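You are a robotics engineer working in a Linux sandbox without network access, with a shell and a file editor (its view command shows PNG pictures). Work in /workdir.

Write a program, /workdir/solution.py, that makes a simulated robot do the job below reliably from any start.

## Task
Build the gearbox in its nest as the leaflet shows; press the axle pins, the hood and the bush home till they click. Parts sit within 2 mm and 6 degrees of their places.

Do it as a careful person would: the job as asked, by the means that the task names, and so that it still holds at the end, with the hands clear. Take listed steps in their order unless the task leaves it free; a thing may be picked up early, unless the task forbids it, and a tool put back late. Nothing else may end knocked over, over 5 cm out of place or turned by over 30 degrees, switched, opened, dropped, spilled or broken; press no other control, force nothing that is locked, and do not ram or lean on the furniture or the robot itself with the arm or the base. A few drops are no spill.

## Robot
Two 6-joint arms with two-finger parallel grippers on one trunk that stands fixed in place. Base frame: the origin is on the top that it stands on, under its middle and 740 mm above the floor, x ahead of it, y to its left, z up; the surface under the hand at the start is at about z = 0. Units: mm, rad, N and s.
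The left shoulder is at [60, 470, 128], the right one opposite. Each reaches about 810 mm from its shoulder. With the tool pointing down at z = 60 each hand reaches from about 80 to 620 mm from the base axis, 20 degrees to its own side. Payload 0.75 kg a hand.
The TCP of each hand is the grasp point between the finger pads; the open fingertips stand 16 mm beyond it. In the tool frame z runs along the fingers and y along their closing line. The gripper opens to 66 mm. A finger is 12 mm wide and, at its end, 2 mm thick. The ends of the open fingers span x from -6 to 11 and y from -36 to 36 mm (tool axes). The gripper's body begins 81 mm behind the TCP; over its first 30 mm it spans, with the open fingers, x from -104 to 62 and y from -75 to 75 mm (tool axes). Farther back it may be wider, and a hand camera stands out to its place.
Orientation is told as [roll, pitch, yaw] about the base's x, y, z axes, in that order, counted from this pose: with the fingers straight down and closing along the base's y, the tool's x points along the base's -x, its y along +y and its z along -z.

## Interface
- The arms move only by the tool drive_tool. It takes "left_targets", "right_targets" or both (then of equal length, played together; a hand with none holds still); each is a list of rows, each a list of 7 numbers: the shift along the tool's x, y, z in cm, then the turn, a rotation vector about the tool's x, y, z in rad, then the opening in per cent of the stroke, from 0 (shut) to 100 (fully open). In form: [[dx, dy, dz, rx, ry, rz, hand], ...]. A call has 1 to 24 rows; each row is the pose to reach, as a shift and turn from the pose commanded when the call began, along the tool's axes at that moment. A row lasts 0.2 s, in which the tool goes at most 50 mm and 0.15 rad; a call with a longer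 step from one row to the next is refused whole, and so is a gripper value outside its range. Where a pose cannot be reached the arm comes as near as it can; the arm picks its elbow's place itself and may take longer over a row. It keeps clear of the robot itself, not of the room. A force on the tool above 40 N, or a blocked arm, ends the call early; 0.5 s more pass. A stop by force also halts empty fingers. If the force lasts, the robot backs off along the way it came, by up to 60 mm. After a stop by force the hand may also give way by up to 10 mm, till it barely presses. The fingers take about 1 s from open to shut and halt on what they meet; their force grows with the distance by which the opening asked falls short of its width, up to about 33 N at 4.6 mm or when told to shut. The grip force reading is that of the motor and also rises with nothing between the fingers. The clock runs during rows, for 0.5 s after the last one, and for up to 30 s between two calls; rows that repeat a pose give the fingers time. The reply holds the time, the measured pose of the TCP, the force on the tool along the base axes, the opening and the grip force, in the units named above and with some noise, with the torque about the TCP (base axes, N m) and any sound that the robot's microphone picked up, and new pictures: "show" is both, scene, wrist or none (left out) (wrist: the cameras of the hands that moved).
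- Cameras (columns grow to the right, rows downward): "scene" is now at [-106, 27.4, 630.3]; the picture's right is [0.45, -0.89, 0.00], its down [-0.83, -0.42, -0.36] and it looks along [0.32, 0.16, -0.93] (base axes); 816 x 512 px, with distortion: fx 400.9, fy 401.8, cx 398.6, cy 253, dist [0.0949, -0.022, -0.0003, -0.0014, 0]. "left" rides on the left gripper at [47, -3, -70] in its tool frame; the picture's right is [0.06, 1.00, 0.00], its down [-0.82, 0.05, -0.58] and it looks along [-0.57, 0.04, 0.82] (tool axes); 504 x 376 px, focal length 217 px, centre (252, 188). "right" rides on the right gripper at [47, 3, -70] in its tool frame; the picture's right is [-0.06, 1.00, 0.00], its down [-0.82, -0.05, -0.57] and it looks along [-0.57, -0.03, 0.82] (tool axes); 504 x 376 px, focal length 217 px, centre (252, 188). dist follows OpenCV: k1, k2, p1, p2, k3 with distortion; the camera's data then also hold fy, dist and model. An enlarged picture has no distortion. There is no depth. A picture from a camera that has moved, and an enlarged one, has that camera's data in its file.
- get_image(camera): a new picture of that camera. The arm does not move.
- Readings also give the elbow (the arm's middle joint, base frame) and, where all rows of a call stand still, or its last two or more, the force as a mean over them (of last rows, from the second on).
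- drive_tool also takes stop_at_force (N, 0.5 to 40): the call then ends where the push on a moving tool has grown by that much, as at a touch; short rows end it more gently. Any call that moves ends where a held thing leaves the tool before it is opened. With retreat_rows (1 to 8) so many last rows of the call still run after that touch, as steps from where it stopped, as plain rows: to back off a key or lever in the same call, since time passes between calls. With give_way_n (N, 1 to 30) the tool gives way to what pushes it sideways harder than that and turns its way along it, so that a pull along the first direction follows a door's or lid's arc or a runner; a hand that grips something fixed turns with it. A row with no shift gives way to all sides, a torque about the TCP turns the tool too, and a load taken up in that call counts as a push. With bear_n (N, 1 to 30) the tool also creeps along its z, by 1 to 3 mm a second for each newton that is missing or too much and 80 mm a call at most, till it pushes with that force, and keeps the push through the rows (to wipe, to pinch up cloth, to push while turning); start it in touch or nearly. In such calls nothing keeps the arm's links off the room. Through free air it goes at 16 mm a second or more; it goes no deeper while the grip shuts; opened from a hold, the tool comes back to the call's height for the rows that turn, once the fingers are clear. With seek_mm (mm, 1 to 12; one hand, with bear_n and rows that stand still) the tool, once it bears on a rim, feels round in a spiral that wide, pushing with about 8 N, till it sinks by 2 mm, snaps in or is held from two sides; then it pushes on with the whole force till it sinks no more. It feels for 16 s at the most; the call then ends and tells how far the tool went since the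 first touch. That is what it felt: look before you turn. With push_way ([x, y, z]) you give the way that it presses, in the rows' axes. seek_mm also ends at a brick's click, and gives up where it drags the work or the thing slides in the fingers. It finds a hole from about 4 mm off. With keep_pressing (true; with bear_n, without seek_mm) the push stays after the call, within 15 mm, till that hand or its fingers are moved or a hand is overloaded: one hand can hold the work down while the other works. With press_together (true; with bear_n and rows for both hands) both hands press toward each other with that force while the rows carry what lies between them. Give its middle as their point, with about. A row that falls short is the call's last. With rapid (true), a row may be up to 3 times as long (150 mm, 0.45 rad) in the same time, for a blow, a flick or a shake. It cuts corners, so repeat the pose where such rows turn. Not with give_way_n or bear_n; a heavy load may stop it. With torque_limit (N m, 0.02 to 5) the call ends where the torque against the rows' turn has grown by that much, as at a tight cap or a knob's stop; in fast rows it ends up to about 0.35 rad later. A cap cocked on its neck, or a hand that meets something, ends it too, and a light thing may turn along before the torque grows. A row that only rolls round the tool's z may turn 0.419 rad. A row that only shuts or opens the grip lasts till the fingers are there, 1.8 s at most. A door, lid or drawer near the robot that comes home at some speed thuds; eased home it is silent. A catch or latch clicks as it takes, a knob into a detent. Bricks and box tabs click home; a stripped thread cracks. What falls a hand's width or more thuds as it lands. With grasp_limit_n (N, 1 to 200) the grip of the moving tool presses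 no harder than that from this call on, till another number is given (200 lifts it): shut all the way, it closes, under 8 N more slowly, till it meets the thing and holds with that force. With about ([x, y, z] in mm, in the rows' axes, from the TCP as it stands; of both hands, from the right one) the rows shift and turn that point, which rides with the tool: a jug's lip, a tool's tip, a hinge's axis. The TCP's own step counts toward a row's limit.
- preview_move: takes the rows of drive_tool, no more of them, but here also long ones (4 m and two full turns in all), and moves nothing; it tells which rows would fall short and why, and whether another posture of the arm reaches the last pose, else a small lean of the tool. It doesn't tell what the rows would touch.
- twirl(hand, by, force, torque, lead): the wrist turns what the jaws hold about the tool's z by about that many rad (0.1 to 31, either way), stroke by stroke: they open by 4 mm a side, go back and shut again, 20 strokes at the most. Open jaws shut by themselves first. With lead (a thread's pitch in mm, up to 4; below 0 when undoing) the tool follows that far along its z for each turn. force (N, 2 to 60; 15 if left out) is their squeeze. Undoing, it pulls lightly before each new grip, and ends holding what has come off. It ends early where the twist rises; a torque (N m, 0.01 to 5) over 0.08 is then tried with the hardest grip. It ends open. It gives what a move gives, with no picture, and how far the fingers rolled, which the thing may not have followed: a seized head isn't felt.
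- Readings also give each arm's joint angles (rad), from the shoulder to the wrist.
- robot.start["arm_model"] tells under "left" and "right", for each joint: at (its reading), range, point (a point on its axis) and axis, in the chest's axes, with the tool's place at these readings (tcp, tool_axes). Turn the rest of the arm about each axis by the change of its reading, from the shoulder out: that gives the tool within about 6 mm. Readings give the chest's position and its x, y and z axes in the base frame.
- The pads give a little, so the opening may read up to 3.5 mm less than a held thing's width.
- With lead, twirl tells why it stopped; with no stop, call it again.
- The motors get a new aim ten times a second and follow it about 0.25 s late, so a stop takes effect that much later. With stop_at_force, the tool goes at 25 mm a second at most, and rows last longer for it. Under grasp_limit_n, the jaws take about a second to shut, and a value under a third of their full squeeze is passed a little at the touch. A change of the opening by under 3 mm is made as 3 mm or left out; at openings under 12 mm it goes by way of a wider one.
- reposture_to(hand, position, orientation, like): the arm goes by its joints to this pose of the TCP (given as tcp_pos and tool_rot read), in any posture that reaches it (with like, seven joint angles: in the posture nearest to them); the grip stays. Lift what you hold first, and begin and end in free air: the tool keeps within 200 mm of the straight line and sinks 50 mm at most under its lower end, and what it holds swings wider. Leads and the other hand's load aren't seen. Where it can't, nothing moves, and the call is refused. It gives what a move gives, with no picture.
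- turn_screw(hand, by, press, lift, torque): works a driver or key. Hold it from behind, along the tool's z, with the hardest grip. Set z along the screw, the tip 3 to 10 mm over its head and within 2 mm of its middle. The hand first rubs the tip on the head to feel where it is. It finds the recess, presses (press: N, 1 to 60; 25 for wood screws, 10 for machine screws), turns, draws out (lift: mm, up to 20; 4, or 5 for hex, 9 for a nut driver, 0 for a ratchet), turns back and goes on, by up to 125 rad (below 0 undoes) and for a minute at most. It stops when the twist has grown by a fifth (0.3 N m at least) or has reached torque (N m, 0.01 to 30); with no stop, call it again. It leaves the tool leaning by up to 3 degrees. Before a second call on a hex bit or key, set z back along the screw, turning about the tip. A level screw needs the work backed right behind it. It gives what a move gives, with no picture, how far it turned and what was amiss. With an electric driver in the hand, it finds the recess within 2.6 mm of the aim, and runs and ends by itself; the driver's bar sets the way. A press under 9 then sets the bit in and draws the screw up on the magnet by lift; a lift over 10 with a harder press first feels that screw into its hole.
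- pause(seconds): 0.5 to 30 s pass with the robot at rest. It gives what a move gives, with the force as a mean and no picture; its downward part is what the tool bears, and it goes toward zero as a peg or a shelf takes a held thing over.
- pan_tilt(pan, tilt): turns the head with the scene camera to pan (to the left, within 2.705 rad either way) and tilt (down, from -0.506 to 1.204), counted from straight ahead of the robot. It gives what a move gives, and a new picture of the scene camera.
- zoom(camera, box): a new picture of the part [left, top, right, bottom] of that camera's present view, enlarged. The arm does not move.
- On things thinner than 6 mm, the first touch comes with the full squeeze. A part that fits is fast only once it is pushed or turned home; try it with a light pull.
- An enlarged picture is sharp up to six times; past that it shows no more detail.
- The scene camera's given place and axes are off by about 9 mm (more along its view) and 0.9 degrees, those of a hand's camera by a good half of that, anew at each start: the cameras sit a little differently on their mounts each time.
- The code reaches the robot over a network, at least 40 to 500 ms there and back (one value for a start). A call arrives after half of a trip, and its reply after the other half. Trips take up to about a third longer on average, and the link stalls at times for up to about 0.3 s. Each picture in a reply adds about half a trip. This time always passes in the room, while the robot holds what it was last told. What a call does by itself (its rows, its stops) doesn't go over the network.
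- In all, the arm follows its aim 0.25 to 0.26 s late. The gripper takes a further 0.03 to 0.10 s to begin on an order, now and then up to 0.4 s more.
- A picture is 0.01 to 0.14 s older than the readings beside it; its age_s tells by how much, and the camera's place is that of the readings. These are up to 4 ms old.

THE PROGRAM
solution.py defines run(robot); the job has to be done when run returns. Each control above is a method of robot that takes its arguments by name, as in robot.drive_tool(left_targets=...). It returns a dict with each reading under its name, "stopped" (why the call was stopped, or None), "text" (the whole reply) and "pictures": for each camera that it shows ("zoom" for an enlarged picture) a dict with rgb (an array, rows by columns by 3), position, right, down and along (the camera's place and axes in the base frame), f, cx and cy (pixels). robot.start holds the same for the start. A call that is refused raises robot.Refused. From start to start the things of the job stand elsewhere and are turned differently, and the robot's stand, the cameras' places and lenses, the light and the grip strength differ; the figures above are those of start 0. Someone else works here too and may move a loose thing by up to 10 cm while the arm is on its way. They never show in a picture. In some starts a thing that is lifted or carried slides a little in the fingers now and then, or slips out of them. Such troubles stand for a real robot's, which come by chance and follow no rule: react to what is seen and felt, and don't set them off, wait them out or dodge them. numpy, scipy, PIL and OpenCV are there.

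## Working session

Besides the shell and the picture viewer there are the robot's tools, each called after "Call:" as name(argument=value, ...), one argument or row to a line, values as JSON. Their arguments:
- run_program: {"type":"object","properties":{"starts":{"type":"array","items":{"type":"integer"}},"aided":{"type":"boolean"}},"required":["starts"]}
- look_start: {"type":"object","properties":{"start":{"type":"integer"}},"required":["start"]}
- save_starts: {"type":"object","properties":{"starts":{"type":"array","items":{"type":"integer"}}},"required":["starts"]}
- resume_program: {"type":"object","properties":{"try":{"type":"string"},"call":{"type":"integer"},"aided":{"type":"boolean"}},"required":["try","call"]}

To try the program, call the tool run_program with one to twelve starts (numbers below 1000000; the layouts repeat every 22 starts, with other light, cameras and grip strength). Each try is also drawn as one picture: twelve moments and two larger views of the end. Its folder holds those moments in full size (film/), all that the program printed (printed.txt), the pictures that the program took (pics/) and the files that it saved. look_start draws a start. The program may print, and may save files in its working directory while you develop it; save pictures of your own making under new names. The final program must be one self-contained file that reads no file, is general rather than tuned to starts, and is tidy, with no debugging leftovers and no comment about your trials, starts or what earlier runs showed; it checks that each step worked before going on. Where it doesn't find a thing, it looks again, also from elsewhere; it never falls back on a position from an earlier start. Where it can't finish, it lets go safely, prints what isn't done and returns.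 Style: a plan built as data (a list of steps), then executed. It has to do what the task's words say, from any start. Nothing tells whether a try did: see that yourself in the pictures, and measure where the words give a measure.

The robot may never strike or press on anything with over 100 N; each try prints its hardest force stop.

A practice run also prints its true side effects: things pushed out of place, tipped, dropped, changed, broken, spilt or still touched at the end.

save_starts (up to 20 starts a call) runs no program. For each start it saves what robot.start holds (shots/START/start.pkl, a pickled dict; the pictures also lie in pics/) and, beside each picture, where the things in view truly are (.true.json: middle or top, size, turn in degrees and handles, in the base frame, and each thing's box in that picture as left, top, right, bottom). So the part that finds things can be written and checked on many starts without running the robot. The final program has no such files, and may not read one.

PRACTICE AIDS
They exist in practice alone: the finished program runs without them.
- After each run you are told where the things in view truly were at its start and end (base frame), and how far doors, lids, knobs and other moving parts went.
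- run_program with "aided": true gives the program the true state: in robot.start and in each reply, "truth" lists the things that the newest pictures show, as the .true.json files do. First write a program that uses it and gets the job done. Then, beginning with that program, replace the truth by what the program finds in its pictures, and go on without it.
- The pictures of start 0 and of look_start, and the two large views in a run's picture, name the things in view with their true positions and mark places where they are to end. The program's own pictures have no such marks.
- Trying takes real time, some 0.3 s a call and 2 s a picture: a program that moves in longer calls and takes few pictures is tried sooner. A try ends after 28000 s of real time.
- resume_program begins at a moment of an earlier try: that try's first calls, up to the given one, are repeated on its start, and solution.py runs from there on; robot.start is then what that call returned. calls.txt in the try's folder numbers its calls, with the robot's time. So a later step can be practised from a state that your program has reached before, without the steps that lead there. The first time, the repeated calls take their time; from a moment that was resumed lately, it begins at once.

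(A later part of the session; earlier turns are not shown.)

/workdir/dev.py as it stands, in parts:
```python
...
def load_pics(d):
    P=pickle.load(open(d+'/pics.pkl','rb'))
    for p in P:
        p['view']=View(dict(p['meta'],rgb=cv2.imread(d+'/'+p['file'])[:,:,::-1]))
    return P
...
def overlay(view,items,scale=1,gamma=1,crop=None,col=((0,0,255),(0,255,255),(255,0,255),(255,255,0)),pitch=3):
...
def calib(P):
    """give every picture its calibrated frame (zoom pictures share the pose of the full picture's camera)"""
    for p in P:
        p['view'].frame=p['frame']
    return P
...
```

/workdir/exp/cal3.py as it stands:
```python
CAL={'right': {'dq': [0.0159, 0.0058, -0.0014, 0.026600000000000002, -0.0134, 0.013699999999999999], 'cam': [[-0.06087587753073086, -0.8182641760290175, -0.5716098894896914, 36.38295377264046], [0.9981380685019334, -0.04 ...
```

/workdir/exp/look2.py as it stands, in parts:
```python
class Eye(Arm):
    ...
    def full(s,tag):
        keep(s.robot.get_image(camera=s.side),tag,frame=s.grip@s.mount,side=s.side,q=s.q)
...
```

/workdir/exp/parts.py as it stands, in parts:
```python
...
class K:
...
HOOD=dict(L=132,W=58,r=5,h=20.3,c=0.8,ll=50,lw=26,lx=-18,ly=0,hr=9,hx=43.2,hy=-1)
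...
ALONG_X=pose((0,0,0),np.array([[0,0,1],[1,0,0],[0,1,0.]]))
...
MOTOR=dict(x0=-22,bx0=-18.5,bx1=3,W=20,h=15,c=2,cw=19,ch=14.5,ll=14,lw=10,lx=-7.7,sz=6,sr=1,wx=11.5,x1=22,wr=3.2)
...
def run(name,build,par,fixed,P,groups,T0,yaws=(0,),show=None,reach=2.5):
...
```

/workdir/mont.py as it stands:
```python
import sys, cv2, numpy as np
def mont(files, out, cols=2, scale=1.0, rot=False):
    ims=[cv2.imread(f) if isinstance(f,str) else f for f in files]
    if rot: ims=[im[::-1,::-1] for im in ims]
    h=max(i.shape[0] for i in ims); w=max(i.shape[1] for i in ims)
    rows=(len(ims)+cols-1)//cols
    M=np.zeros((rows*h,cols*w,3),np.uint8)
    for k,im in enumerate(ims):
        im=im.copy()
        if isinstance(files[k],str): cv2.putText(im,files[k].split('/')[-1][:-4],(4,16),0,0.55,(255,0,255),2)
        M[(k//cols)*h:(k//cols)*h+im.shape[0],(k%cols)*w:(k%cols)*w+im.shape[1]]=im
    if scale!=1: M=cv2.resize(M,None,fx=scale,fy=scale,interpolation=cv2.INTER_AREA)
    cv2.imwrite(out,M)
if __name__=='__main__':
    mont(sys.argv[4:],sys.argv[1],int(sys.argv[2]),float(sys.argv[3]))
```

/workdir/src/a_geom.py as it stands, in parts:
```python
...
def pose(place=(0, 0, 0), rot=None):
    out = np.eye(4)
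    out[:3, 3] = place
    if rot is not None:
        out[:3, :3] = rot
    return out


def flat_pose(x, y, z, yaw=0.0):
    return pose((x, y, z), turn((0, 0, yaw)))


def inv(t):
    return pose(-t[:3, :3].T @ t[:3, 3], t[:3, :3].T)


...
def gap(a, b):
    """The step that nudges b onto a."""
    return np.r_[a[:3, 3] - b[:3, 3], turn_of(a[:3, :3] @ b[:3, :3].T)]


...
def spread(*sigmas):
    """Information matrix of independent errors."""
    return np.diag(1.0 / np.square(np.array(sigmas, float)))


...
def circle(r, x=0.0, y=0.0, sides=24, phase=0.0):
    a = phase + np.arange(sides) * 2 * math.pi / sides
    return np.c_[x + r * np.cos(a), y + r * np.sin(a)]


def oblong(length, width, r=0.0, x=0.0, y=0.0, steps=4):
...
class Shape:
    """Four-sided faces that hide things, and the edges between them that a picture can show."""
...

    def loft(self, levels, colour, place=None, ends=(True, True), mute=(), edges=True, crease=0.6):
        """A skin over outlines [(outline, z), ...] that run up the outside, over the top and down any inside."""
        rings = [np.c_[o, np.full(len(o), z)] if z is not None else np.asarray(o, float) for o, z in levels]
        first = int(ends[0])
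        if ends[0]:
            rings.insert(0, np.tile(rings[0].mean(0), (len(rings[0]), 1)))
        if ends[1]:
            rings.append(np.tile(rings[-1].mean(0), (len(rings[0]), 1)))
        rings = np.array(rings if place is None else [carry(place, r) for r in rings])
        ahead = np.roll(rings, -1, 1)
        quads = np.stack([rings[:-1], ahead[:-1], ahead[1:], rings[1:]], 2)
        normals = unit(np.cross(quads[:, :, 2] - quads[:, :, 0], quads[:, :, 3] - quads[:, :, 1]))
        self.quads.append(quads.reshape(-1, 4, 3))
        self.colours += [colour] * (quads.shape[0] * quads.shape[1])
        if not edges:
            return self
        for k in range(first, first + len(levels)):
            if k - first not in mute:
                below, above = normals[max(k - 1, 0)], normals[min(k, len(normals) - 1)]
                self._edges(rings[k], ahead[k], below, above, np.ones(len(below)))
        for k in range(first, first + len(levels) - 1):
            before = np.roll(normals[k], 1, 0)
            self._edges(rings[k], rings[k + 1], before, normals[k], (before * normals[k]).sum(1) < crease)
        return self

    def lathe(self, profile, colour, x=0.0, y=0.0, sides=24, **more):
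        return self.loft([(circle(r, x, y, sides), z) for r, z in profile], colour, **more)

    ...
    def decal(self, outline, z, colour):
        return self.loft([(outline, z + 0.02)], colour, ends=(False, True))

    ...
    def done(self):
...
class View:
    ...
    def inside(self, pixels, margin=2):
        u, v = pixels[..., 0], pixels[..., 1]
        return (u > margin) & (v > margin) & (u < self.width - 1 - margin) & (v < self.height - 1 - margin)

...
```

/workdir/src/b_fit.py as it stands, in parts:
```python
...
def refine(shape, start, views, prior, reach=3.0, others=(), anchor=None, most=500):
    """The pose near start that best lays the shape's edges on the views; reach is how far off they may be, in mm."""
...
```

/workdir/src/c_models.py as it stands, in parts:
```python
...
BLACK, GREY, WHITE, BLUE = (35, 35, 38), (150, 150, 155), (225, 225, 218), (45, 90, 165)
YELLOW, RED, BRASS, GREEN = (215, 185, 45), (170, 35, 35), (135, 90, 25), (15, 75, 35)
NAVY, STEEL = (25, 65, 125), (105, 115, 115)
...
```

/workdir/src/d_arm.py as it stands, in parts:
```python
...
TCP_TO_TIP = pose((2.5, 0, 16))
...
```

View /workdir/v/a.png

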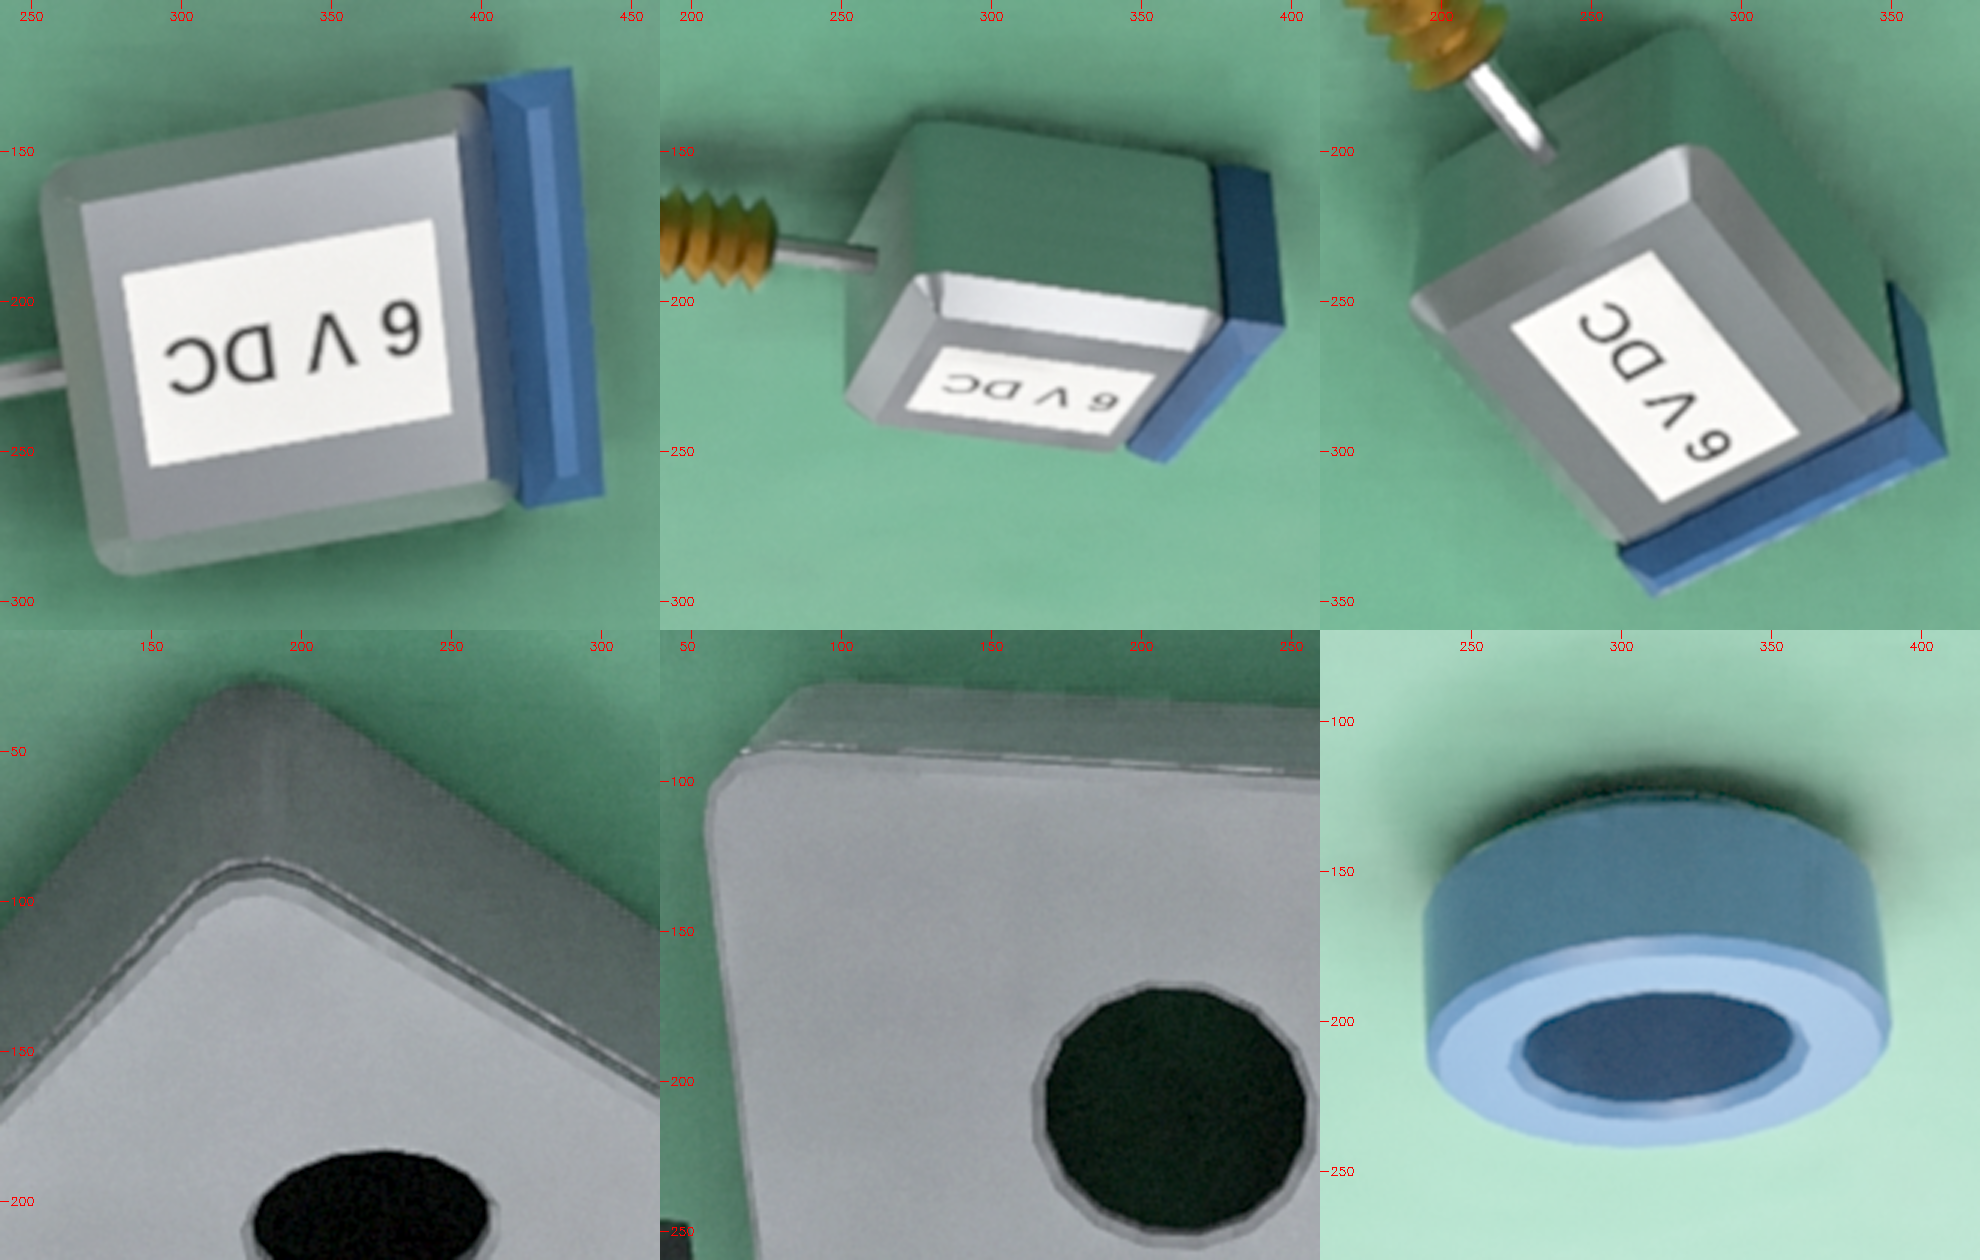

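```bash
cd /workdir && cat > exp/t.py <<'E'
from parts import *
from nest import nest
P=calib(load_pics('runs/008_start3')); Q=calib(load_pics('runs/009_start3'))
F=lambda x,y,z,a:flat_pose(x,y,z,np.radians(a))
def motor(**k):
    k=K(k); s=Shape()
    o=lambda d:oblong(k.bx1-k.bx0-2*d,k.W-2*d,2.2-d,(k.bx0+k.bx1)/2,0,steps=2)
    s.loft([(o(0),0),(o(0),k.h-k.c),(o(2),k.h)],GREY)
    o=lambda d:oblong(k.bx0-k.x0-2*d,k.cw-2*d,0,(k.bx0+k.x0)/2,0)
    s.loft([(o(0),0),(o(0),k.ch-k.cc),(o(k.cc),k.ch)],BLUE)
    s.decal(oblong(k.ll,k.lw,0,k.lx,0),k.lz,WHITE)
    pl=pose((0,0,k.sz))@ALONG_X
    s.lathe([(k.sr,k.bx1),(k.sr,k.wx)],STEEL,place=pl,sides=10,ends=(False,False),mute=(0,1))
    s.lathe([(k.wr,k.wx),(k.wr,k.x1)],BRASS,place=pl,sides=14)
    return s.done()
def hood(**k):
    k=K(k); s=Shape()
    o=lambda d:oblong(k.L-2*d,k.W-2*d,k.r-d,steps=3)
    s.loft([(o(0),0),(o(0),k.h-k.c),(o(k.c),k.h)],GREY,mute=(2,))
    s.decal(oblong(k.ll,k.lw,0,k.lx,k.ly),k.lz,WHITE)
    s.loft([(circle(k.hr,k.hx,k.hy),k.h+.02)],BLACK,ends=(False,True))
    return s.done()
def bush(**k):
    k=K(k); s=Shape()
    s.lathe([(k.r0,0),(k.r0,k.z0),(k.R,k.z0),(k.R,k.h-k.c),(k.R-k.c,k.h),(k.ri+k.c,k.h),(k.ri,k.h-k.c),(k.ri,k.zi)],BLUE,ends=(False,False),mute=(1,))
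    return s.done()
ims=[]
ims+=run('motor',motor,dict(MOTOR,x0=-23,bx0=-19,h=15,ch=15,cw=20,cc=1.4,sz=7,x1=20,wr=3,ll=15,lw=9,lx=-8,lz=15.3),('bx1','W','sr'),P,[[i] for i in range(5)],F(262,-181,0,-15),reach=1)[::2]
ims+=run('hood',hood,dict(HOOD,ll=55,lx=-19,c=.7,h=20.3,lz=20.5,hr=9.2),('L','c','hx'),P,[[84,85,86],[88,89,90],[92,93,94]],F(-56,191,1,37),yaws=(-2,0,2),reach=1)
ims+=run('bush',bush,dict(r0=9,z0=2.5,R=12.5,h=11,c=.8,ri=7.3,zi=0.5),('R','r0','h'),Q,[[i] for i in range(5)],F(306,-277,0,0),reach=1)[1:3]
R=calib(load_pics('runs/010_start3'))
par=dict(L=183.5,y0=-51.6,y1=39.3,t=8,r=5,ol=74,ow=37.8,il=66.6,iw=29.8,h=14,c=2,ch=2,g=14,lx=35,ly0=-50,ly1=-39.7)
print([p['tag'] for p in R[24:46]])
ims+=run('nest',nest,par,('t','ol'),R,[[24+6*k+j for j in (1,2,0,3,4,5)] for k in range(3)],F(120,23,0,90),yaws=(-2,0,2),reach=2)
ims+=[R[25]['view'].rgb[:,:,::-1]]
mont(ims,'v/a.png',4,1)
E
./r exp/t.py
```

```text
score 0.77 x0=-22.80(0.03) bx0=-18.89(0.02) h=15.33(0.04) c=2.12(0.03) cw=19.83(0.03) ch=15.20(0.04) ll=14.98(0.03) lw=9.04(0.03) lx=-7.93(0.02) sz=6.92(0.05) wx=11.38(0.03) x1=19.40(0.03) wr=2.91(0.02) cc=1.44(0.01) lz=15.59(0.04)
    motor 0.74 [ 0.65 -0.02 -0.63 -0.58 -0.11  1.37]
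    motor 0.68 [-0.67  0.67 -2.16 -0.29  0.39  1.28]
    motor 0.82 [ 0.01  1.81  0.61 -0.15  0.19  1.2 ]
    motor 0.77 [-1.67  0.17 -2.23 -0.38  0.43  1.39]
    motor 0.83 [ 0.9   0.84 -0.59 -0.28 -0.1   1.36]
score 0.889 W=58.20(0.03) r=4.74(0.05) h=19.86(0.04) ll=54.34(0.06) lw=26.15(0.03) lx=-18.05(0.05) ly=0.16(0.02) hr=9.18(0.01) hy=-0.85(0.02) lz=20.63(0.05)
    hood 0.9 [ 0.65  0.34  1.06 -0.24 -0.32 -0.18]
    hood 0.89 [-1.09  0.66  0.51  0.67  0.26 -0.33]
    hood 0.87 [-0.19 -1.22  1.21 -0.28 -0.   -0.4 ]
score 0.832 z0=3.25(0.02) c=0.00(0.01) ri=7.28(0.01) zi=2.47(0.04)
    bush 0.88 [-0.27  0.14 -2.42 -0.41  0.1   4.84]
    bush 0.89 [-1.78  0.67 -2.77 -0.4   0.19  3.37]
    bush 0.76 [ 0.71  1.67 -0.21 -0.08 -0.66  2.26]
    bush 0.75 [-2.94  1.69 -3.13  0.14  0.21  0.57]
    bush 0.88 [-0.19 -0.05 -1.64 -0.88  0.12  5.34]
['nest_0', 'nest_0', 'nest_0', 'nest_0', 'nest_0', 'nest_0', 'nest_1', 'nest_1', 'nest_1', 'nest_1', 'nest_1', 'nest_1', 'nest_2', 'nest_2', 'nest_2', 'nest_2', 'nest_2', 'nest_2', 'servo', 'servo', 'servo', 'servo']
score 0.629 L=182.71(0.04) y0=-51.11(0.01) y1=41.18(0.02) r=5.29(0.12) ow=37.26(0.01) il=66.30(0.01) iw=29.44(0.01) h=13.66(0.01) c=1.82(0.01) ch=1.67(0.01) g=14.00(0.01) lx=34.81(0.02) ly0=-49.37(0.01) ly1=-39.37(0.01)
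    nest 0.68 [ 0.86 -0.16 -2.13 -0.45  0.02  1.26]
    nest 0.64 [-0.13 -0.76 -1.83 -0.59 -0.41  1.28]
    nest 0.56 [-0.17 -0.75 -1.84 -0.78 -0.16  1.52]
```

View /workdir/v/a.png

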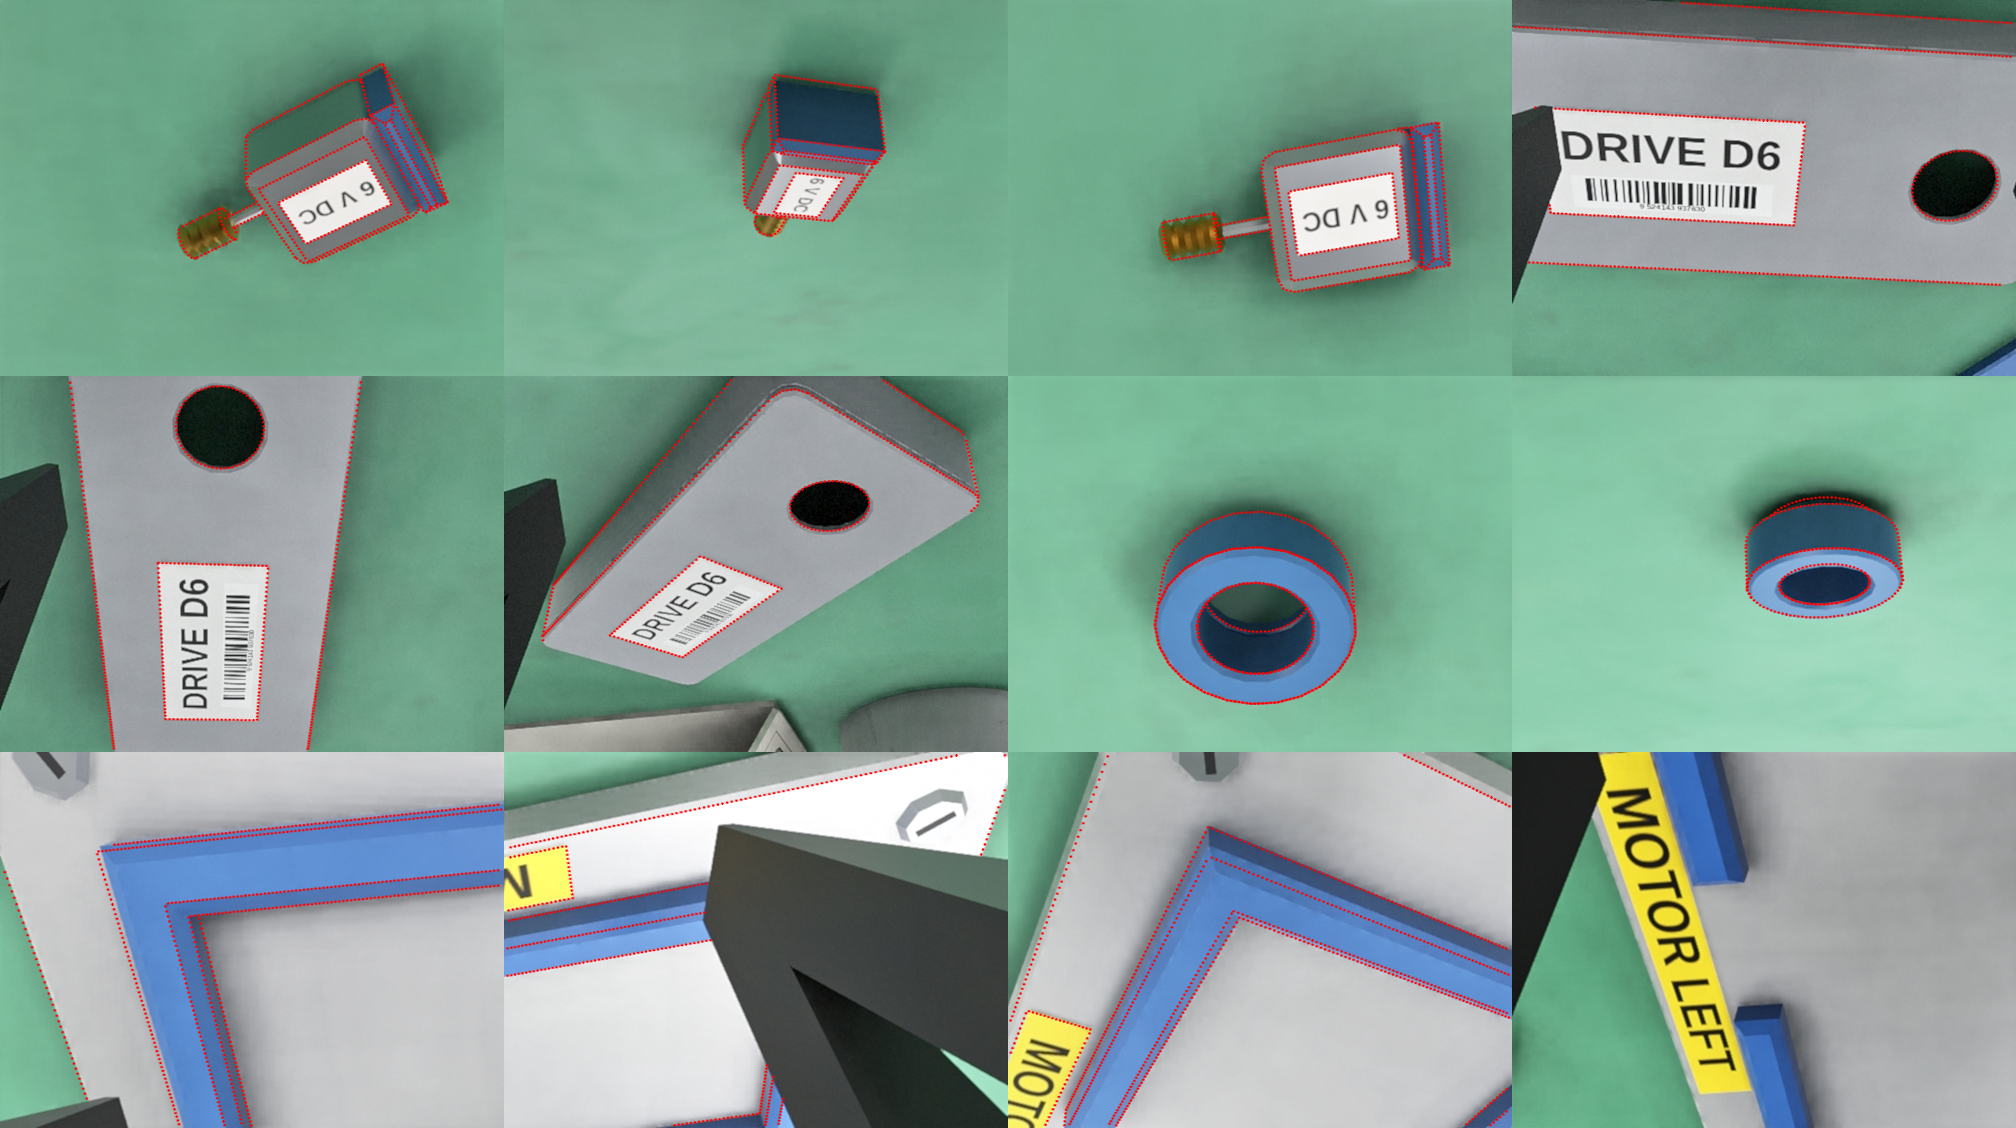

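```bash
cd /workdir && python3 - <<'E'
import re
s=open('src/a_geom.py').read()
s=s.replace('''mute=(), edges=True, crease=0.6):
        """A skin over outlines [(outline, z), ...] that run up the outside, over the top and down any inside."""''','''mute=(), soft=(), edges=True, crease=0.6):
        """A skin over outlines [(outline, z), ...] that run up the outside, over the top and down any inside.

        Levels in mute give no edge, and those in soft only where they form the silhouette.
        """''')
s=s.replace("below, above, np.ones(len(below)))","below, above, np.full(len(below), k - first not in soft))")
open('src/a_geom.py','w').write(s)
E
cat > src/c_models.py <<'E'


# ---------------------------------------------------------------- the things of the job

BLACK, GREY, WHITE, BLUE = (35, 35, 38), (150, 150, 155), (225, 225, 218), (45, 90, 165)
YELLOW, RED, BRASS, GREEN = (215, 185, 45), (170, 35, 35), (135, 90, 25), (15, 75, 35)
NAVY, STEEL = (25, 65, 125), (105, 115, 115)

# Places in the housing: x from the motor's end to the output, z from its underside.
FLOOR = 2.5
AXLES = [(-15.1, 8.0, 5.5), (2.3, -2.0, 10.5), (20.9, 8.0, 15.5)]
OUTPUT = (43.15, -1.0, 20.5)
POCKET = (-43.9, -8.8)
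STUDS = [(-33.1, 14.7, 7.5), (-55.2, 14.7, 7.5)]
NEST_FLOOR, RIM, HOOD_HEIGHT = 8.0, 9.5, 20.3


def finger_shape(opening, length=35.0):
    """Both fingers in the grip frame: the tool's axes, with the origin midway between the fingertips."""
    shape = Shape()
    inner = opening / 2 - 0.1
    tip = np.array([(5, inner + 1.6, 0), (-5, inner + 1.6, 0), (-5, inner, 0), (5, inner, 0)])
    root = tip + length * np.array([(0.19, 0.46, -1), (-0.343, 0.46, -1), (-0.343, 0.095, -1), (0.19, 0.104, -1)])
    for side in (1, -1):
        shape.loft([((o * [1, side, 1])[::side], None) for o in (root, tip)], BLACK, mute=(0,), crease=0.9)
    return shape.done()


def wall(shape, corners, section, colour, soft=()):
    """A wall along corners (x, y, outward x, outward y) with a section of (outward, z) points."""
    levels = [(np.array([(x + d * nx, y + d * ny, z) for d, z in section]), None) for x, y, nx, ny in corners]
    shape.loft(levels, colour, crease=0.9, mute=range(1, len(corners) - 1))


def nest_shape():
    shape = Shape()
    plate = oblong(183.4, 92.8, 5, 0, -5)
    shape.loft([(plate, 0), (plate, NEST_FLOOR)], GREY)
    section = [(0, NEST_FLOOR), (0, 12), (1.9, 13.9), (6.1, 13.9), (8, 12), (8, NEST_FLOOR)]
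    for s in (1, -1):
        corners = [(14, -29.4, 0, -1), (66.4, -29.4, 1, -1), (66.4, 29.4, 1, 1), (14, 29.4, 0, 1)]
        wall(shape, s * np.array(corners), section, BLUE)
    return shape.decal(oblong(70, 10, 0, 0, -44.4), NEST_FLOOR + 0.2, YELLOW).done()


def housing_shape():
    shape = Shape()
    rim = [(0, 0), (0, RIM), (2.85, RIM), (2.85, 11.5), (4.5, 11.5), (4.5, FLOOR)]
    shape.loft([(oblong(132 - 2 * d, 57.8 - 2 * d, max(5 - d, 0.8), steps=3), z) for d, z in rim], BLACK)
    x, y, z = OUTPUT
    shape.lathe([(5.9, FLOOR), (5.9, z - 0.3)], BLACK, x, y, ends=(False, True))
    shape.lathe([(2.97, z - 0.3), (2.97, 26.5), (1.85, 28.9)], STEEL, x, y, ends=(False, True), soft=(1,))
    for x, y, z in AXLES:
        shape.lathe([(3.92, FLOOR), (3.92, z), (2.12, z - 0.5), (2.12, FLOOR)], BLACK, x, y, ends=(False, True), mute=(3,))
    for x, y, z in STUDS:
        shape.lathe([(2.85, FLOOR), (2.85, z), (1.2, z), (1.2, 12.6)], BLACK, x, y, ends=(False, True), sides=16)
    corners = [(13.7, -5, 1, 0), (13.7, -10.5, 1, -1), (-13.7, -10.5, -1, -1), (-13.7, 10.5, -1, 1), (13.7, 10.5, 1, 1), (13.7, 5, 1, 0)]
    wall(shape, np.array(corners) + [*POCKET, 0, 0], [(1.45, FLOOR), (1.45, 8.1), (0, 7.3), (0, FLOOR)], BLACK)
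    half = [(-0.15, -1), (-0.55, 0.5), (-0.55, -1), (-1, -1), (-1, 1), (-0.32, 1)]
    letter = np.array(half[::-1] + [(-u, v) for u, v in half] + [(0, -0.35)])
    return shape.decal(letter * [4.5, 4.4] + [-44.2, -8.65], FLOOR, WHITE).done()


def pin_profile(low=0.0):
    return [(r, z) for r, z in ((1.1, 0), (2, 2), (2, 22), (1.1, 24)) if z > low] if low else [(1.1, 0), (2, 2), (2, 22), (1.1, 24)]


def pin_shape():
    return Shape().lathe([(1.1, 0), (2, 2), (2, 22), (1.1, 24)], STEEL, sides=16, soft=(1, 2)).done()


def rack_shape():
    shape = Shape()
    outline = oblong(94.3, 20.1, 2.2, steps=2)
    shape.loft([(outline, 0), (outline, 7.8)], WHITE)
    for x in (-35, 0, 35):
        shape.decal(circle(2.26, x, 0, 16), 7.8, BLACK)
    return shape.done()


def wheel(teeth, colour):
    a = (np.arange(teeth)[:, None] + np.array([-0.31, -0.13, 0.13, 0.31])) * 2 * math.pi / teeth
    r = teeth / 2 + np.array([-1.17, 1, 1, -1.17])
    outline = np.c_[(r * np.cos(a)).ravel(), (r * np.sin(a)).ravel()]
    return Shape().loft([(outline, 0), (outline, 3.8)], colour, crease=-1)


def gear_shape(teeth, colour):
    return wheel(teeth, colour).lathe([(6.6, 3.8), (6.6, 9.8)], colour, edges=False, sides=12).decal(circle(2.24), 9.8, BLACK).done()


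def output_gear_shape():
    shape = wheel(36, BRASS).lathe([(7, 3.8), (7, 19), (6.1, 19.9)], BRASS, ends=(False, True))
    return shape.decal(circle(3), 19.9, BLACK).done()


def motor_shape():
    """The origin is under the middle of the can with its cap, and x runs along the worm."""
    shape = Shape()
    shape.loft([(oblong(22 - 2 * d, 20 - 2 * d, 2.2 - d, 2, steps=2), z) for d, z in ((0, 0), (0, 13.1), (2, 15.2))], GREY)
    shape.loft([(oblong(3.9 - 2 * d, 19.9 - 2 * d, 0, -10.9), z) for d, z in ((0, 0), (0, 13.7), (1.44, 15.1))], NAVY)
    shaft = pose((0, 0, 6.9), np.array([[0, 0, 1], [1, 0, 0], [0, 1, 0.0]]))
    shape.lathe([(0.9, 13), (0.9, 21.4)], STEEL, place=shaft, sides=10, ends=(False, False), mute=(0, 1))
    shape.lathe([(2.9, 21.4), (2.9, 29.4)], BRASS, place=shaft, sides=14)
    return shape.decal(oblong(15, 9, 0, 2.05), 15.45, WHITE).done()


def driver_shape():
    shape = Shape()
    board, plug = oblong(30, 16, 1, steps=2), oblong(12.1, 12.1, 0.7, steps=1)
    shape.loft([(board, 0), (board, 1.4)], GREEN).loft([(plug, 1.4), (plug, 12.6)], WHITE, ends=(False, True))
    for x in (-11.05, 11.05):
        shape.decal(circle(2, x, 0, 12), 1.4, GREEN)
    return shape.decal(oblong(8.9, 3.9), 12.7, BLACK).done()


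def hood_shape():
    shape = Shape()
    sides = ((0, 0), (0, HOOD_HEIGHT - 1), (0.7, HOOD_HEIGHT - 0.3))
    shape.loft([(oblong(132 - 2 * d, 58 - 2 * d, 4.8 - d, steps=3), z) for d, z in sides], GREY, soft=(2,))
    shape.decal(oblong(54.3, 26.1, 0, -18), HOOD_HEIGHT + 0.3, WHITE)
    return shape.decal(circle(9.18, *OUTPUT[:2]), HOOD_HEIGHT - 0.3, BLACK).done()


def bush_shape():
    profile = [(9, 0), (9, 2.5), (12.5, 2.5), (12.5, 10.2), (11.7, 11), (8.1, 11), (7.3, 10.2), (7.3, 1.7)]
    return Shape().lathe(profile, BLUE, ends=(False, False), mute=(0, 1), soft=(4, 5)).done()
E
python3 - <<'E'
s=open('/workdir/src/c_models.py').read()
a=s.index('def pin_profile'); b=s.index('def pin_shape')
s=s[:a]+s[b:]
s=s.replace("def wall(shape, corners, section, colour, soft=()):","def wall(shape, corners, section, colour):")
open('/workdir/src/c_models.py','w').write(s)
E
cat > exp/t.py <<'E'
from dev import *
from cal3 import CAL
R=calib(load_pics('runs/010_start3'))
M=inv(TCP_TO_TIP)@np.array(CAL['right']['cam'])
sh=nest_shape(); N=flat_pose(120,23,-2,np.radians(91.3))
fs=finger_shape(66,70)
S=[i for i,p in enumerate(R) if p['tag']=='servo']
ims=[]
for i in S[::3]:
    vs=[R[j]['view'] for j in(i,i+1,i+2)]
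    for v in vs: v.covers=[(fs,R[i]['frame']@inv(M))]
    t=time.time(); f=refine(sh,N,vs,spread(5,5,5,.03,.03,.03),2); G=R[i]['frame']@inv(M)
    f1=refine(sh,N,vs[:1],spread(5,5,5,.03,.03,.03),2)
    d=gap(f.pose,N); d1=gap(f1.pose,f.pose)
    print(round(f.score,2),G[:3,3],d*[1,1,1,57,57,57],d1*[1,1,1,57,57,57],round(time.time()-t,2))
ims=[overlay(v,[(sh,f.pose)]) for v in vs]
_,Ts=pickle.load(open('exp/housing2.pkl','rb')); hs=housing_shape()
for k in range(6):
    vs=[p['view'] for p in R[4*k+1:4*k+4]]
    for v in vs: v.covers=[(fs,R[4*k]['frame']@inv(M))]
    f=refine(hs,Ts[k],vs,spread(5,5,5,.03,.03,.03),2); print(round(f.score,2),gap(f.pose,Ts[k])*[1,1,1,57,57,57])
    if k in(0,4,5): ims.append(overlay(vs[0],[(hs,f.pose)],1,.5))
mont(ims,'v/a.png',3,1)
E
./r exp/t.py
```

```text
0.61 [120.    28.61  31.92] [ 0.81  0.93  0.76 -0.32 -0.29 -0.06] [ 0.06  0.09 -0.1   0.08  0.59 -0.09] 0.14
0.64 [126.64  20.95  37.96] [ 0.75  1.09  0.88 -0.48  0.49 -0.13] [-0.04 -0.16 -0.14  0.25 -0.51  0.1 ] 0.11
0.64 [123.97  21.89  40.75] [ 0.79  1.43  0.79 -0.46  0.31 -0.18] [-0.03 -0.1  -0.15  0.33 -0.03  0.13] 0.11
0.63 [114.4   26.11  39.31] [ 1.06  1.23  0.92 -0.32 -0.45 -0.11] [ 0.09 -0.1  -0.16  0.3   0.73 -0.02] 0.11
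0.61 [118.03  26.49  35.38] [ 0.91  1.13  0.89 -0.38 -0.43 -0.07] [ 0.11  0.03 -0.2   0.29  0.68 -0.01] 0.11
0.63 [119.42  18.83  37.27] [ 0.94  1.09  0.88 -0.51 -0.31 -0.13] [ 0.03 -0.1  -0.15  0.35  0.58  0.09] 0.11
0.63 [116.46  20.32  44.85] [ 0.89  1.04  0.95 -0.55 -0.17 -0.15] [ 0.06 -0.08 -0.19  0.36  0.49  0.12] 0.11
0.65 [117.58  22.71  49.02] [ 1.06  1.19  1.09 -0.42 -0.41  0.  ] [ 0.1   0.09 -0.25  0.31  0.7  -0.04] 0.11
0.65 [125.26  25.62  39.35] [ 1.    0.98  0.97 -0.42 -0.08 -0.07] [ 0.02  0.02 -0.13  0.18  0.04 -0.04] 0.11
0.64 [117.08  19.31  49.57] [ 1.01  1.07  0.98 -0.6   0.   -0.26] [ 0.06 -0.13 -0.26  0.46  0.23  0.14] 0.1
0.63 [119.88  18.77  42.12] [ 0.81  1.12  0.77 -0.58 -0.18 -0.15] [-0.01 -0.16 -0.11  0.39  0.58  0.08] 0.12
0.65 [123.21  24.35  48.4 ] [ 0.86  0.85  0.82 -0.43 -0.47 -0.07] [ 0.07  0.22 -0.26  0.21  0.62 -0.01] 0.12
0.63 [114.65  22.4   37.33] [ 1.08  0.99  0.87 -0.54 -0.3  -0.19] [-0.   -0.17 -0.15  0.39  0.61  0.14] 0.12
0.65 [114.76  25.2   47.21] [ 0.72  0.77  1.15 -0.44 -0.38 -0.02] [ 0.06  0.05 -0.24  0.26  0.66 -0.01] 0.11
0.73 [ 0.02 -0.02 -0.06  0.32  0.06  0.05]
0.67 [ 0.1  -0.02  0.11  0.3  -0.14 -0.  ]
0.66 [ 0.11  0.24 -0.03  0.73 -0.12  0.16]
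0.68 [ 0.59 -0.36  0.71  1.11 -0.49 -0.12]
0.64 [ 0.01 -0.    0.08  0.24 -0.04 -0.  ]
0.64 [-0.2  -0.07  0.38  0.27  0.29 -0.04]
```

View /workdir/v/a.png

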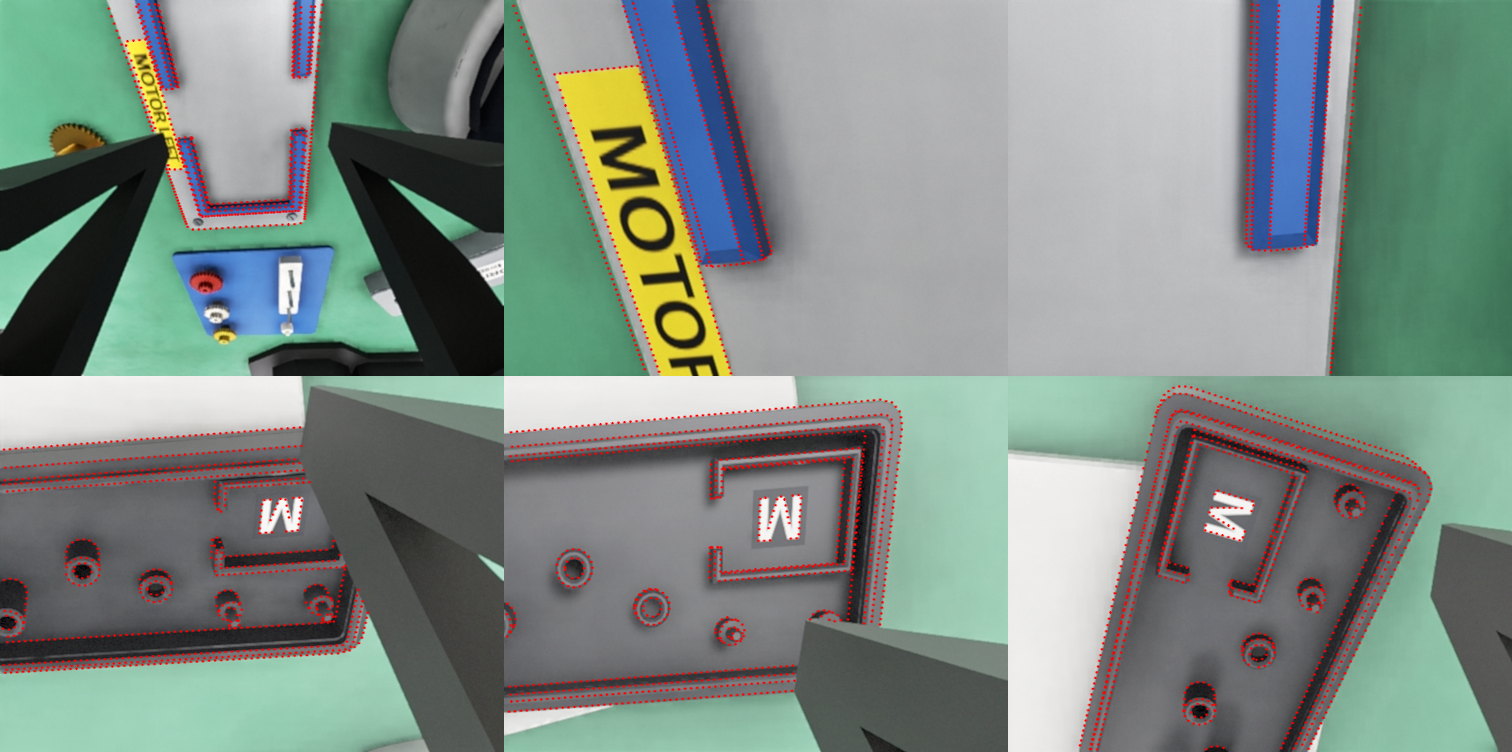

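```bash
cd /workdir && sed -n 10,75p runs/010_start3/out.txt; tail -3 runs/010_start3/calls.txt | cut -c1-400; cat runs/010_start3/printed.txt | tail -5
```

```text
view True True [ 0.72  0.66  1.29 -0.14 -0.21 -0.05]
line [-1.29 -1.75  1.48  0.21 -0.05  0.02]
    [-0.12 -1.03  3.25  0.21 -0.39  0.15] [-0. -0.  7.  6. -6. -0.]
    [ 0.03  2.04  5.24  0.78 -0.42 -0.31] [-0. -1.  9. -1.  2. -8.]
    [ 0.27  1.51  0.23  0.39 -0.45  0.32] [ 0. -9. -1.  1.  4. 11.]
    [-0.13 -0.96 -0.16 -0.19 -0.39  0.04] [-0.  1. -3.  0. -8. -5.]
    [ 0.17 -0.31 -1.46 -0.02 -0.39  0.03] [ 1. -2. -2. -0.  6.  1.]
    [-0.03 -1.19 -0.06 -0.31 -0.39  0.04] [-0.  1.  3.  1. -9. -1.]
    [-0.17  0.46 -0.35  0.21 -0.27  0.03] [ 1.  1. -2. -3. 10.  2.]
    [ 0.14 -0.2  -0.75 -0.02 -0.28  0.15] [ 1. -1.  1.  1. -3.  2.]
 rest [ 0.35 -0.42 -1.75 -0.08 -0.28  0.03] [ 1.72 21.06  8.34  3.25  6.06  2.33]
line [ 2.41 -2.28 -3.41 -0.45  0.24 -0.49]
    [ 1.6  -0.21 -0.61 -0.14  0.24  0.27] [-2.  0.  9. -1. -4. 11.]
    [ 0.56  0.06 -0.64 -0.09 -0.1   0.15] [-5.  1. -1.  6.  2. -8.]
    [ 0.09  0.34 -0.73 -0.16  0.08 -0.19] [ 0. -2.  3. -3. -3. -5.]
    [-0.22 -0.44  0.18 -0.44  0.13 -0.06] [-0.  0.  3. -0. -8.  2.]
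    [-0.28  1.66  1.85 -0.04 -0.15 -0.06] [-2.  0.  5.  4.  2. -4.]
    [-0.77  0.79  0.35 -0.22 -0.15 -0.12] [-1. -1. -4.  0.  2. -2.]
    [-1.26  0.45 -0.05 -0.33 -0.15  0.05] [-1. -0. -1.  0. -1.  2.]
    [-1.26 -0.2  -0.65 -0.5  -0.16  0.05] [-0. -1. -1.  0. -1. -0.]
 rest [-1.28 -0.54 -1.54 -0.61 -0.04  0.05] [ 3.42 20.94  8.85  2.75  6.47  2.71]
line [-0.74 -1.29 -3.55 -0.44 -0.06  0.13]
    [-0.97 -0.61 -2.38 -0.09 -0.39  0.02] [-3.  4. -3.  5.  6. -6.]
    [-1.54 -0.08 -0.53 -0.1   0.24  0.02] [  3.  -1.   8. -11.  -8.   7.]
    [ 0.39  0.79 -0.67  0.08 -0.27  0.14] [-0. -1.  1.  9.  4. -1.]
    [-0.35 -1.68 -0.95 -0.49 -0.05  0.15] [ 0.  1. -2. -3. -9.  1.]
    [-0.04  0.02 -0.66 -0.15 -0.16  0.08] [-0. -1.  3.  1.  4. -2.]
 rest [ 0.13  0.02 -1.25 -0.15 -0.05  0.02] [ 3.68 21.76  8.55  2.4   4.96  2.68]
line [ 0.67  0.1  -2.69 -0.18 -0.01  0.01]
    [-0.06 -0.07  0.53 -0.12  0.11  0.02] [-0.  5.  3. -2. -7.  0.]
 rest [-0.16  0.15  0.03 -0.01  0.11  0.01] [ 3.64 22.02  8.68  2.53  4.28  2.56]
line [ 2.36  1.4   0.74  0.1  -0.05 -0.08]
    [-0.74  0.3  -0.59 -0.14  0.74 -0.09] [ -0.  -1.  -3. -14.  -2.   4.]
    [-0.07 -0.03 -0.71 -0.25  0.51 -0.03] [-0. -0.  0.  4. -1. -1.]
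 rest [-0.17 -0.02 -0.81 -0.19  0.51  0.03] [ 4.4  22.14  7.67  2.4   4.07  2.96]
line [-0.44 -0.75  2.03  0.15  0.13 -0.07]
    [ 0.76 -0.04 -1.6   0.22 -0.16  0.32] [ 0. -6. -3.  5. 10.  5.]
    [ 0.22 -0.58 -1.89  0.09 -0.05  0.04] [-0. -0. -1. -2. -1. -5.]
    [-0.63 -1.47 -1.77 -0.2   0.12 -0.07] [-0. -1.  1. -2. -6. -2.]
    [-0.53 -0.95 -0.88 -0.14  0.07 -0.07] [-0.  0.  3.  1. -2. -0.]
    [-0.54 -0.22 -0.18 -0.03  0.07 -0.07] [-0. -0.  3. -0. -1.  0.]
    [ 0.02 -0.22 -0.4  -0.02 -0.16 -0.07] [-1. -0. -1.  4.  1. -2.]
 rest [-0.08 -0.12 -0.4  -0.02 -0.16 -0.07] [ 4.43 23.19  8.95  2.85  4.06  2.58]
line [-0.08  0.76  2.86  0.21  0.12  0.02]
    [ 0.42 -0.6  -0.15  0.1  -0.17 -0.11] [ -1.   0. -11.   5.   9.  -5.]
    [-0.02 -0.17 -0.34  0.21 -0.06 -0.11] [ 0. -0. -0. -2.  2.  1.]
 rest [-0.31 -0.18 -0.54  0.21 -0.06  0.  ] [ 4.35 23.35  9.68  2.41  4.56  2.21]
line [-2.27  0.77 -0.06  0.09 -0.01  0.15]
    [ 0.54  0.24 -0.16  0.1   0.05 -0.02] [ 6.  1. -1. -1.  1.  3.]
    [ 0.43 -0.64 -0.25 -0.19  0.1  -0.01] [ 0. -1.  1. -0. -5.  0.]
    [-0.1  -0.74 -0.24 -0.19  0.22 -0.13] [-0.  0. -1. -2. -0. -2.]
    [-0.22  0.11  0.56 -0.02  0.22 -0.13] [-0.  0.  3. -0.  0. -0.]
 rest [-0.32  0.2   0.45 -0.02  0.22 -0.13] [ 3.62 23.44  9.73  2.52  5.32  2.37]
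line [-1.15  0.66  0.6   0.18  0.13 -0.11]
    [-0.06  0.54  0.38  0.08 -0.16  0.24] [-0. -1.  1.  6. -1.  4.]
    [-0.27 -0.25  0.48 -0.21 -0.16 -0.1 ] [-0. -1.  2.  1. -6. -7.]
    [ 0.28  0.07  0.56 -0.15 -0.33  0.13] [-0. -0.  1.  3.  1.  3.]
 rest [ 0.26  0.51  0.47 -0.03 -0.28  0.13] [ 3.49 23.36  9.73  2.89  5.44  2.  ]
line [-0.62  2.4   1.07  0.38  0.01 -0.23]
    [ 0.9   0.16  1.15 -0.18 -0.29  0.3 ] [ 1.  0. -0.  7. -9.  8.]
    [ 0.47 -0.14 -1.34 -0.13 -0.18  0.  ] [ 0. -1. -7. -2.  9. -4.]
    [ 0.02 -0.89 -1.32 -0.31  0.05  0.  ] [ 1.  0. -0. -4. -3.  2.]
    [-0.28 -0.89 -0.52 -0.31  0.05  0.  ] [-1.  1.  1. -0. -2. -1.]
    [-0.19 -0.69 -0.62 -0.31  0.05  0.01] [ 0. -1.  1. -0. -0.  0.]
    [-0.81  0.48 -1.32 -0.02  0.11 -0.01] [-1. -1. -1. -2.  7. -1.]
    [-0.28 -0.49 -0.53 -0.31 -0.01  0.01] [ 0.  0.  2.  3. -7. -0.]
215 235.7 s zoom
216 235.9 s zoom
217 238.7 s pause
```

```bash
cd /workdir && cat exp/e1.py | head -30; ls runs/006_start3 | head; cat exp/plot.py
```

```text
def run(robot):
    t0=time.time()
    a=Arm(robot,'right')
    a.go([200,-100,200],rpy([0,0,np.pi/2]));a.pr()
    a.go([130,-30,120],show='both');a.pr(); print(a.r['text'])
    a.go([130,-30,60],show='wrist');a.pr()
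    r=robot.pause(seconds=2); print(r['text'])
    for ax in range(3):
        for d in [1]*8+[-1]*16+[1]*8:
            p=a.p.copy(); p[ax]+=d
            a.go(p,tag=f'ax{ax}'); a.pr(f'ax{ax}')
    print(time.time()-t0)
    r=robot.zoom(camera='right',box=[168,100,336,226]); print(r['text'])
    r=robot.zoom(camera='right',box=[210,130,294,193]); print(r['text'])
    a.go(a.p,g=0,show='both');a.pr()
    a.go(a.p,g=50,show='both');a.pr()
    print(time.time()-t0)
    save()
calls.txt
film
film.png
log.pkl
pics
printed.txt
solution.py
import numpy as np, cv2
COL=[(200,0,0),(0,0,220),(0,150,0),(180,0,180),(0,150,180),(90,90,90)]
def plot(panels,out,W=1200,H=170,titles=None):
    ims=[]
    for k,ser in enumerate(panels):
        im=np.full((H,W,3),255,np.uint8)
        ser=[(np.arange(len(s)),np.asarray(s)) if not isinstance(s,tuple) else (np.asarray(s[0]),np.asarray(s[1])) for s in ser]
        x0=min(s[0].min() for s in ser);x1=max(s[0].max() for s in ser);y0=min(s[1].min() for s in ser);y1=max(s[1].max() for s in ser)+1e-9
        X=lambda x:int(50+(x-x0)/(x1-x0+1e-9)*(W-60)); Y=lambda y:int(H-14-(y-y0)/(y1-y0)*(H-22))
        for y in np.linspace(y0,y1,5):
            cv2.line(im,(50,Y(y)),(W,Y(y)),(220,220,220)); cv2.putText(im,f'{y:.1f}',(0,Y(y)+4),0,0.35,(0,0,0))
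        for x in np.linspace(x0,x1,6): cv2.putText(im,f'{x:.1f}',(X(x)-20,H-2),0,0.35,(0,0,0))
        for c,(xs,ys) in zip(COL,ser):
            pts=np.array([(X(x),Y(y)) for x,y in zip(xs,ys)],np.int32)
            cv2.polylines(im,[pts],False,c,1,cv2.LINE_AA)
            for p in pts: cv2.circle(im,tuple(int(v) for v in p),2,c,-1)
        if titles: cv2.putText(im,titles[k],(60,14),0,0.45,(0,0,0))
        ims.append(im)
    cv2.imwrite(out,np.vstack(ims))
```

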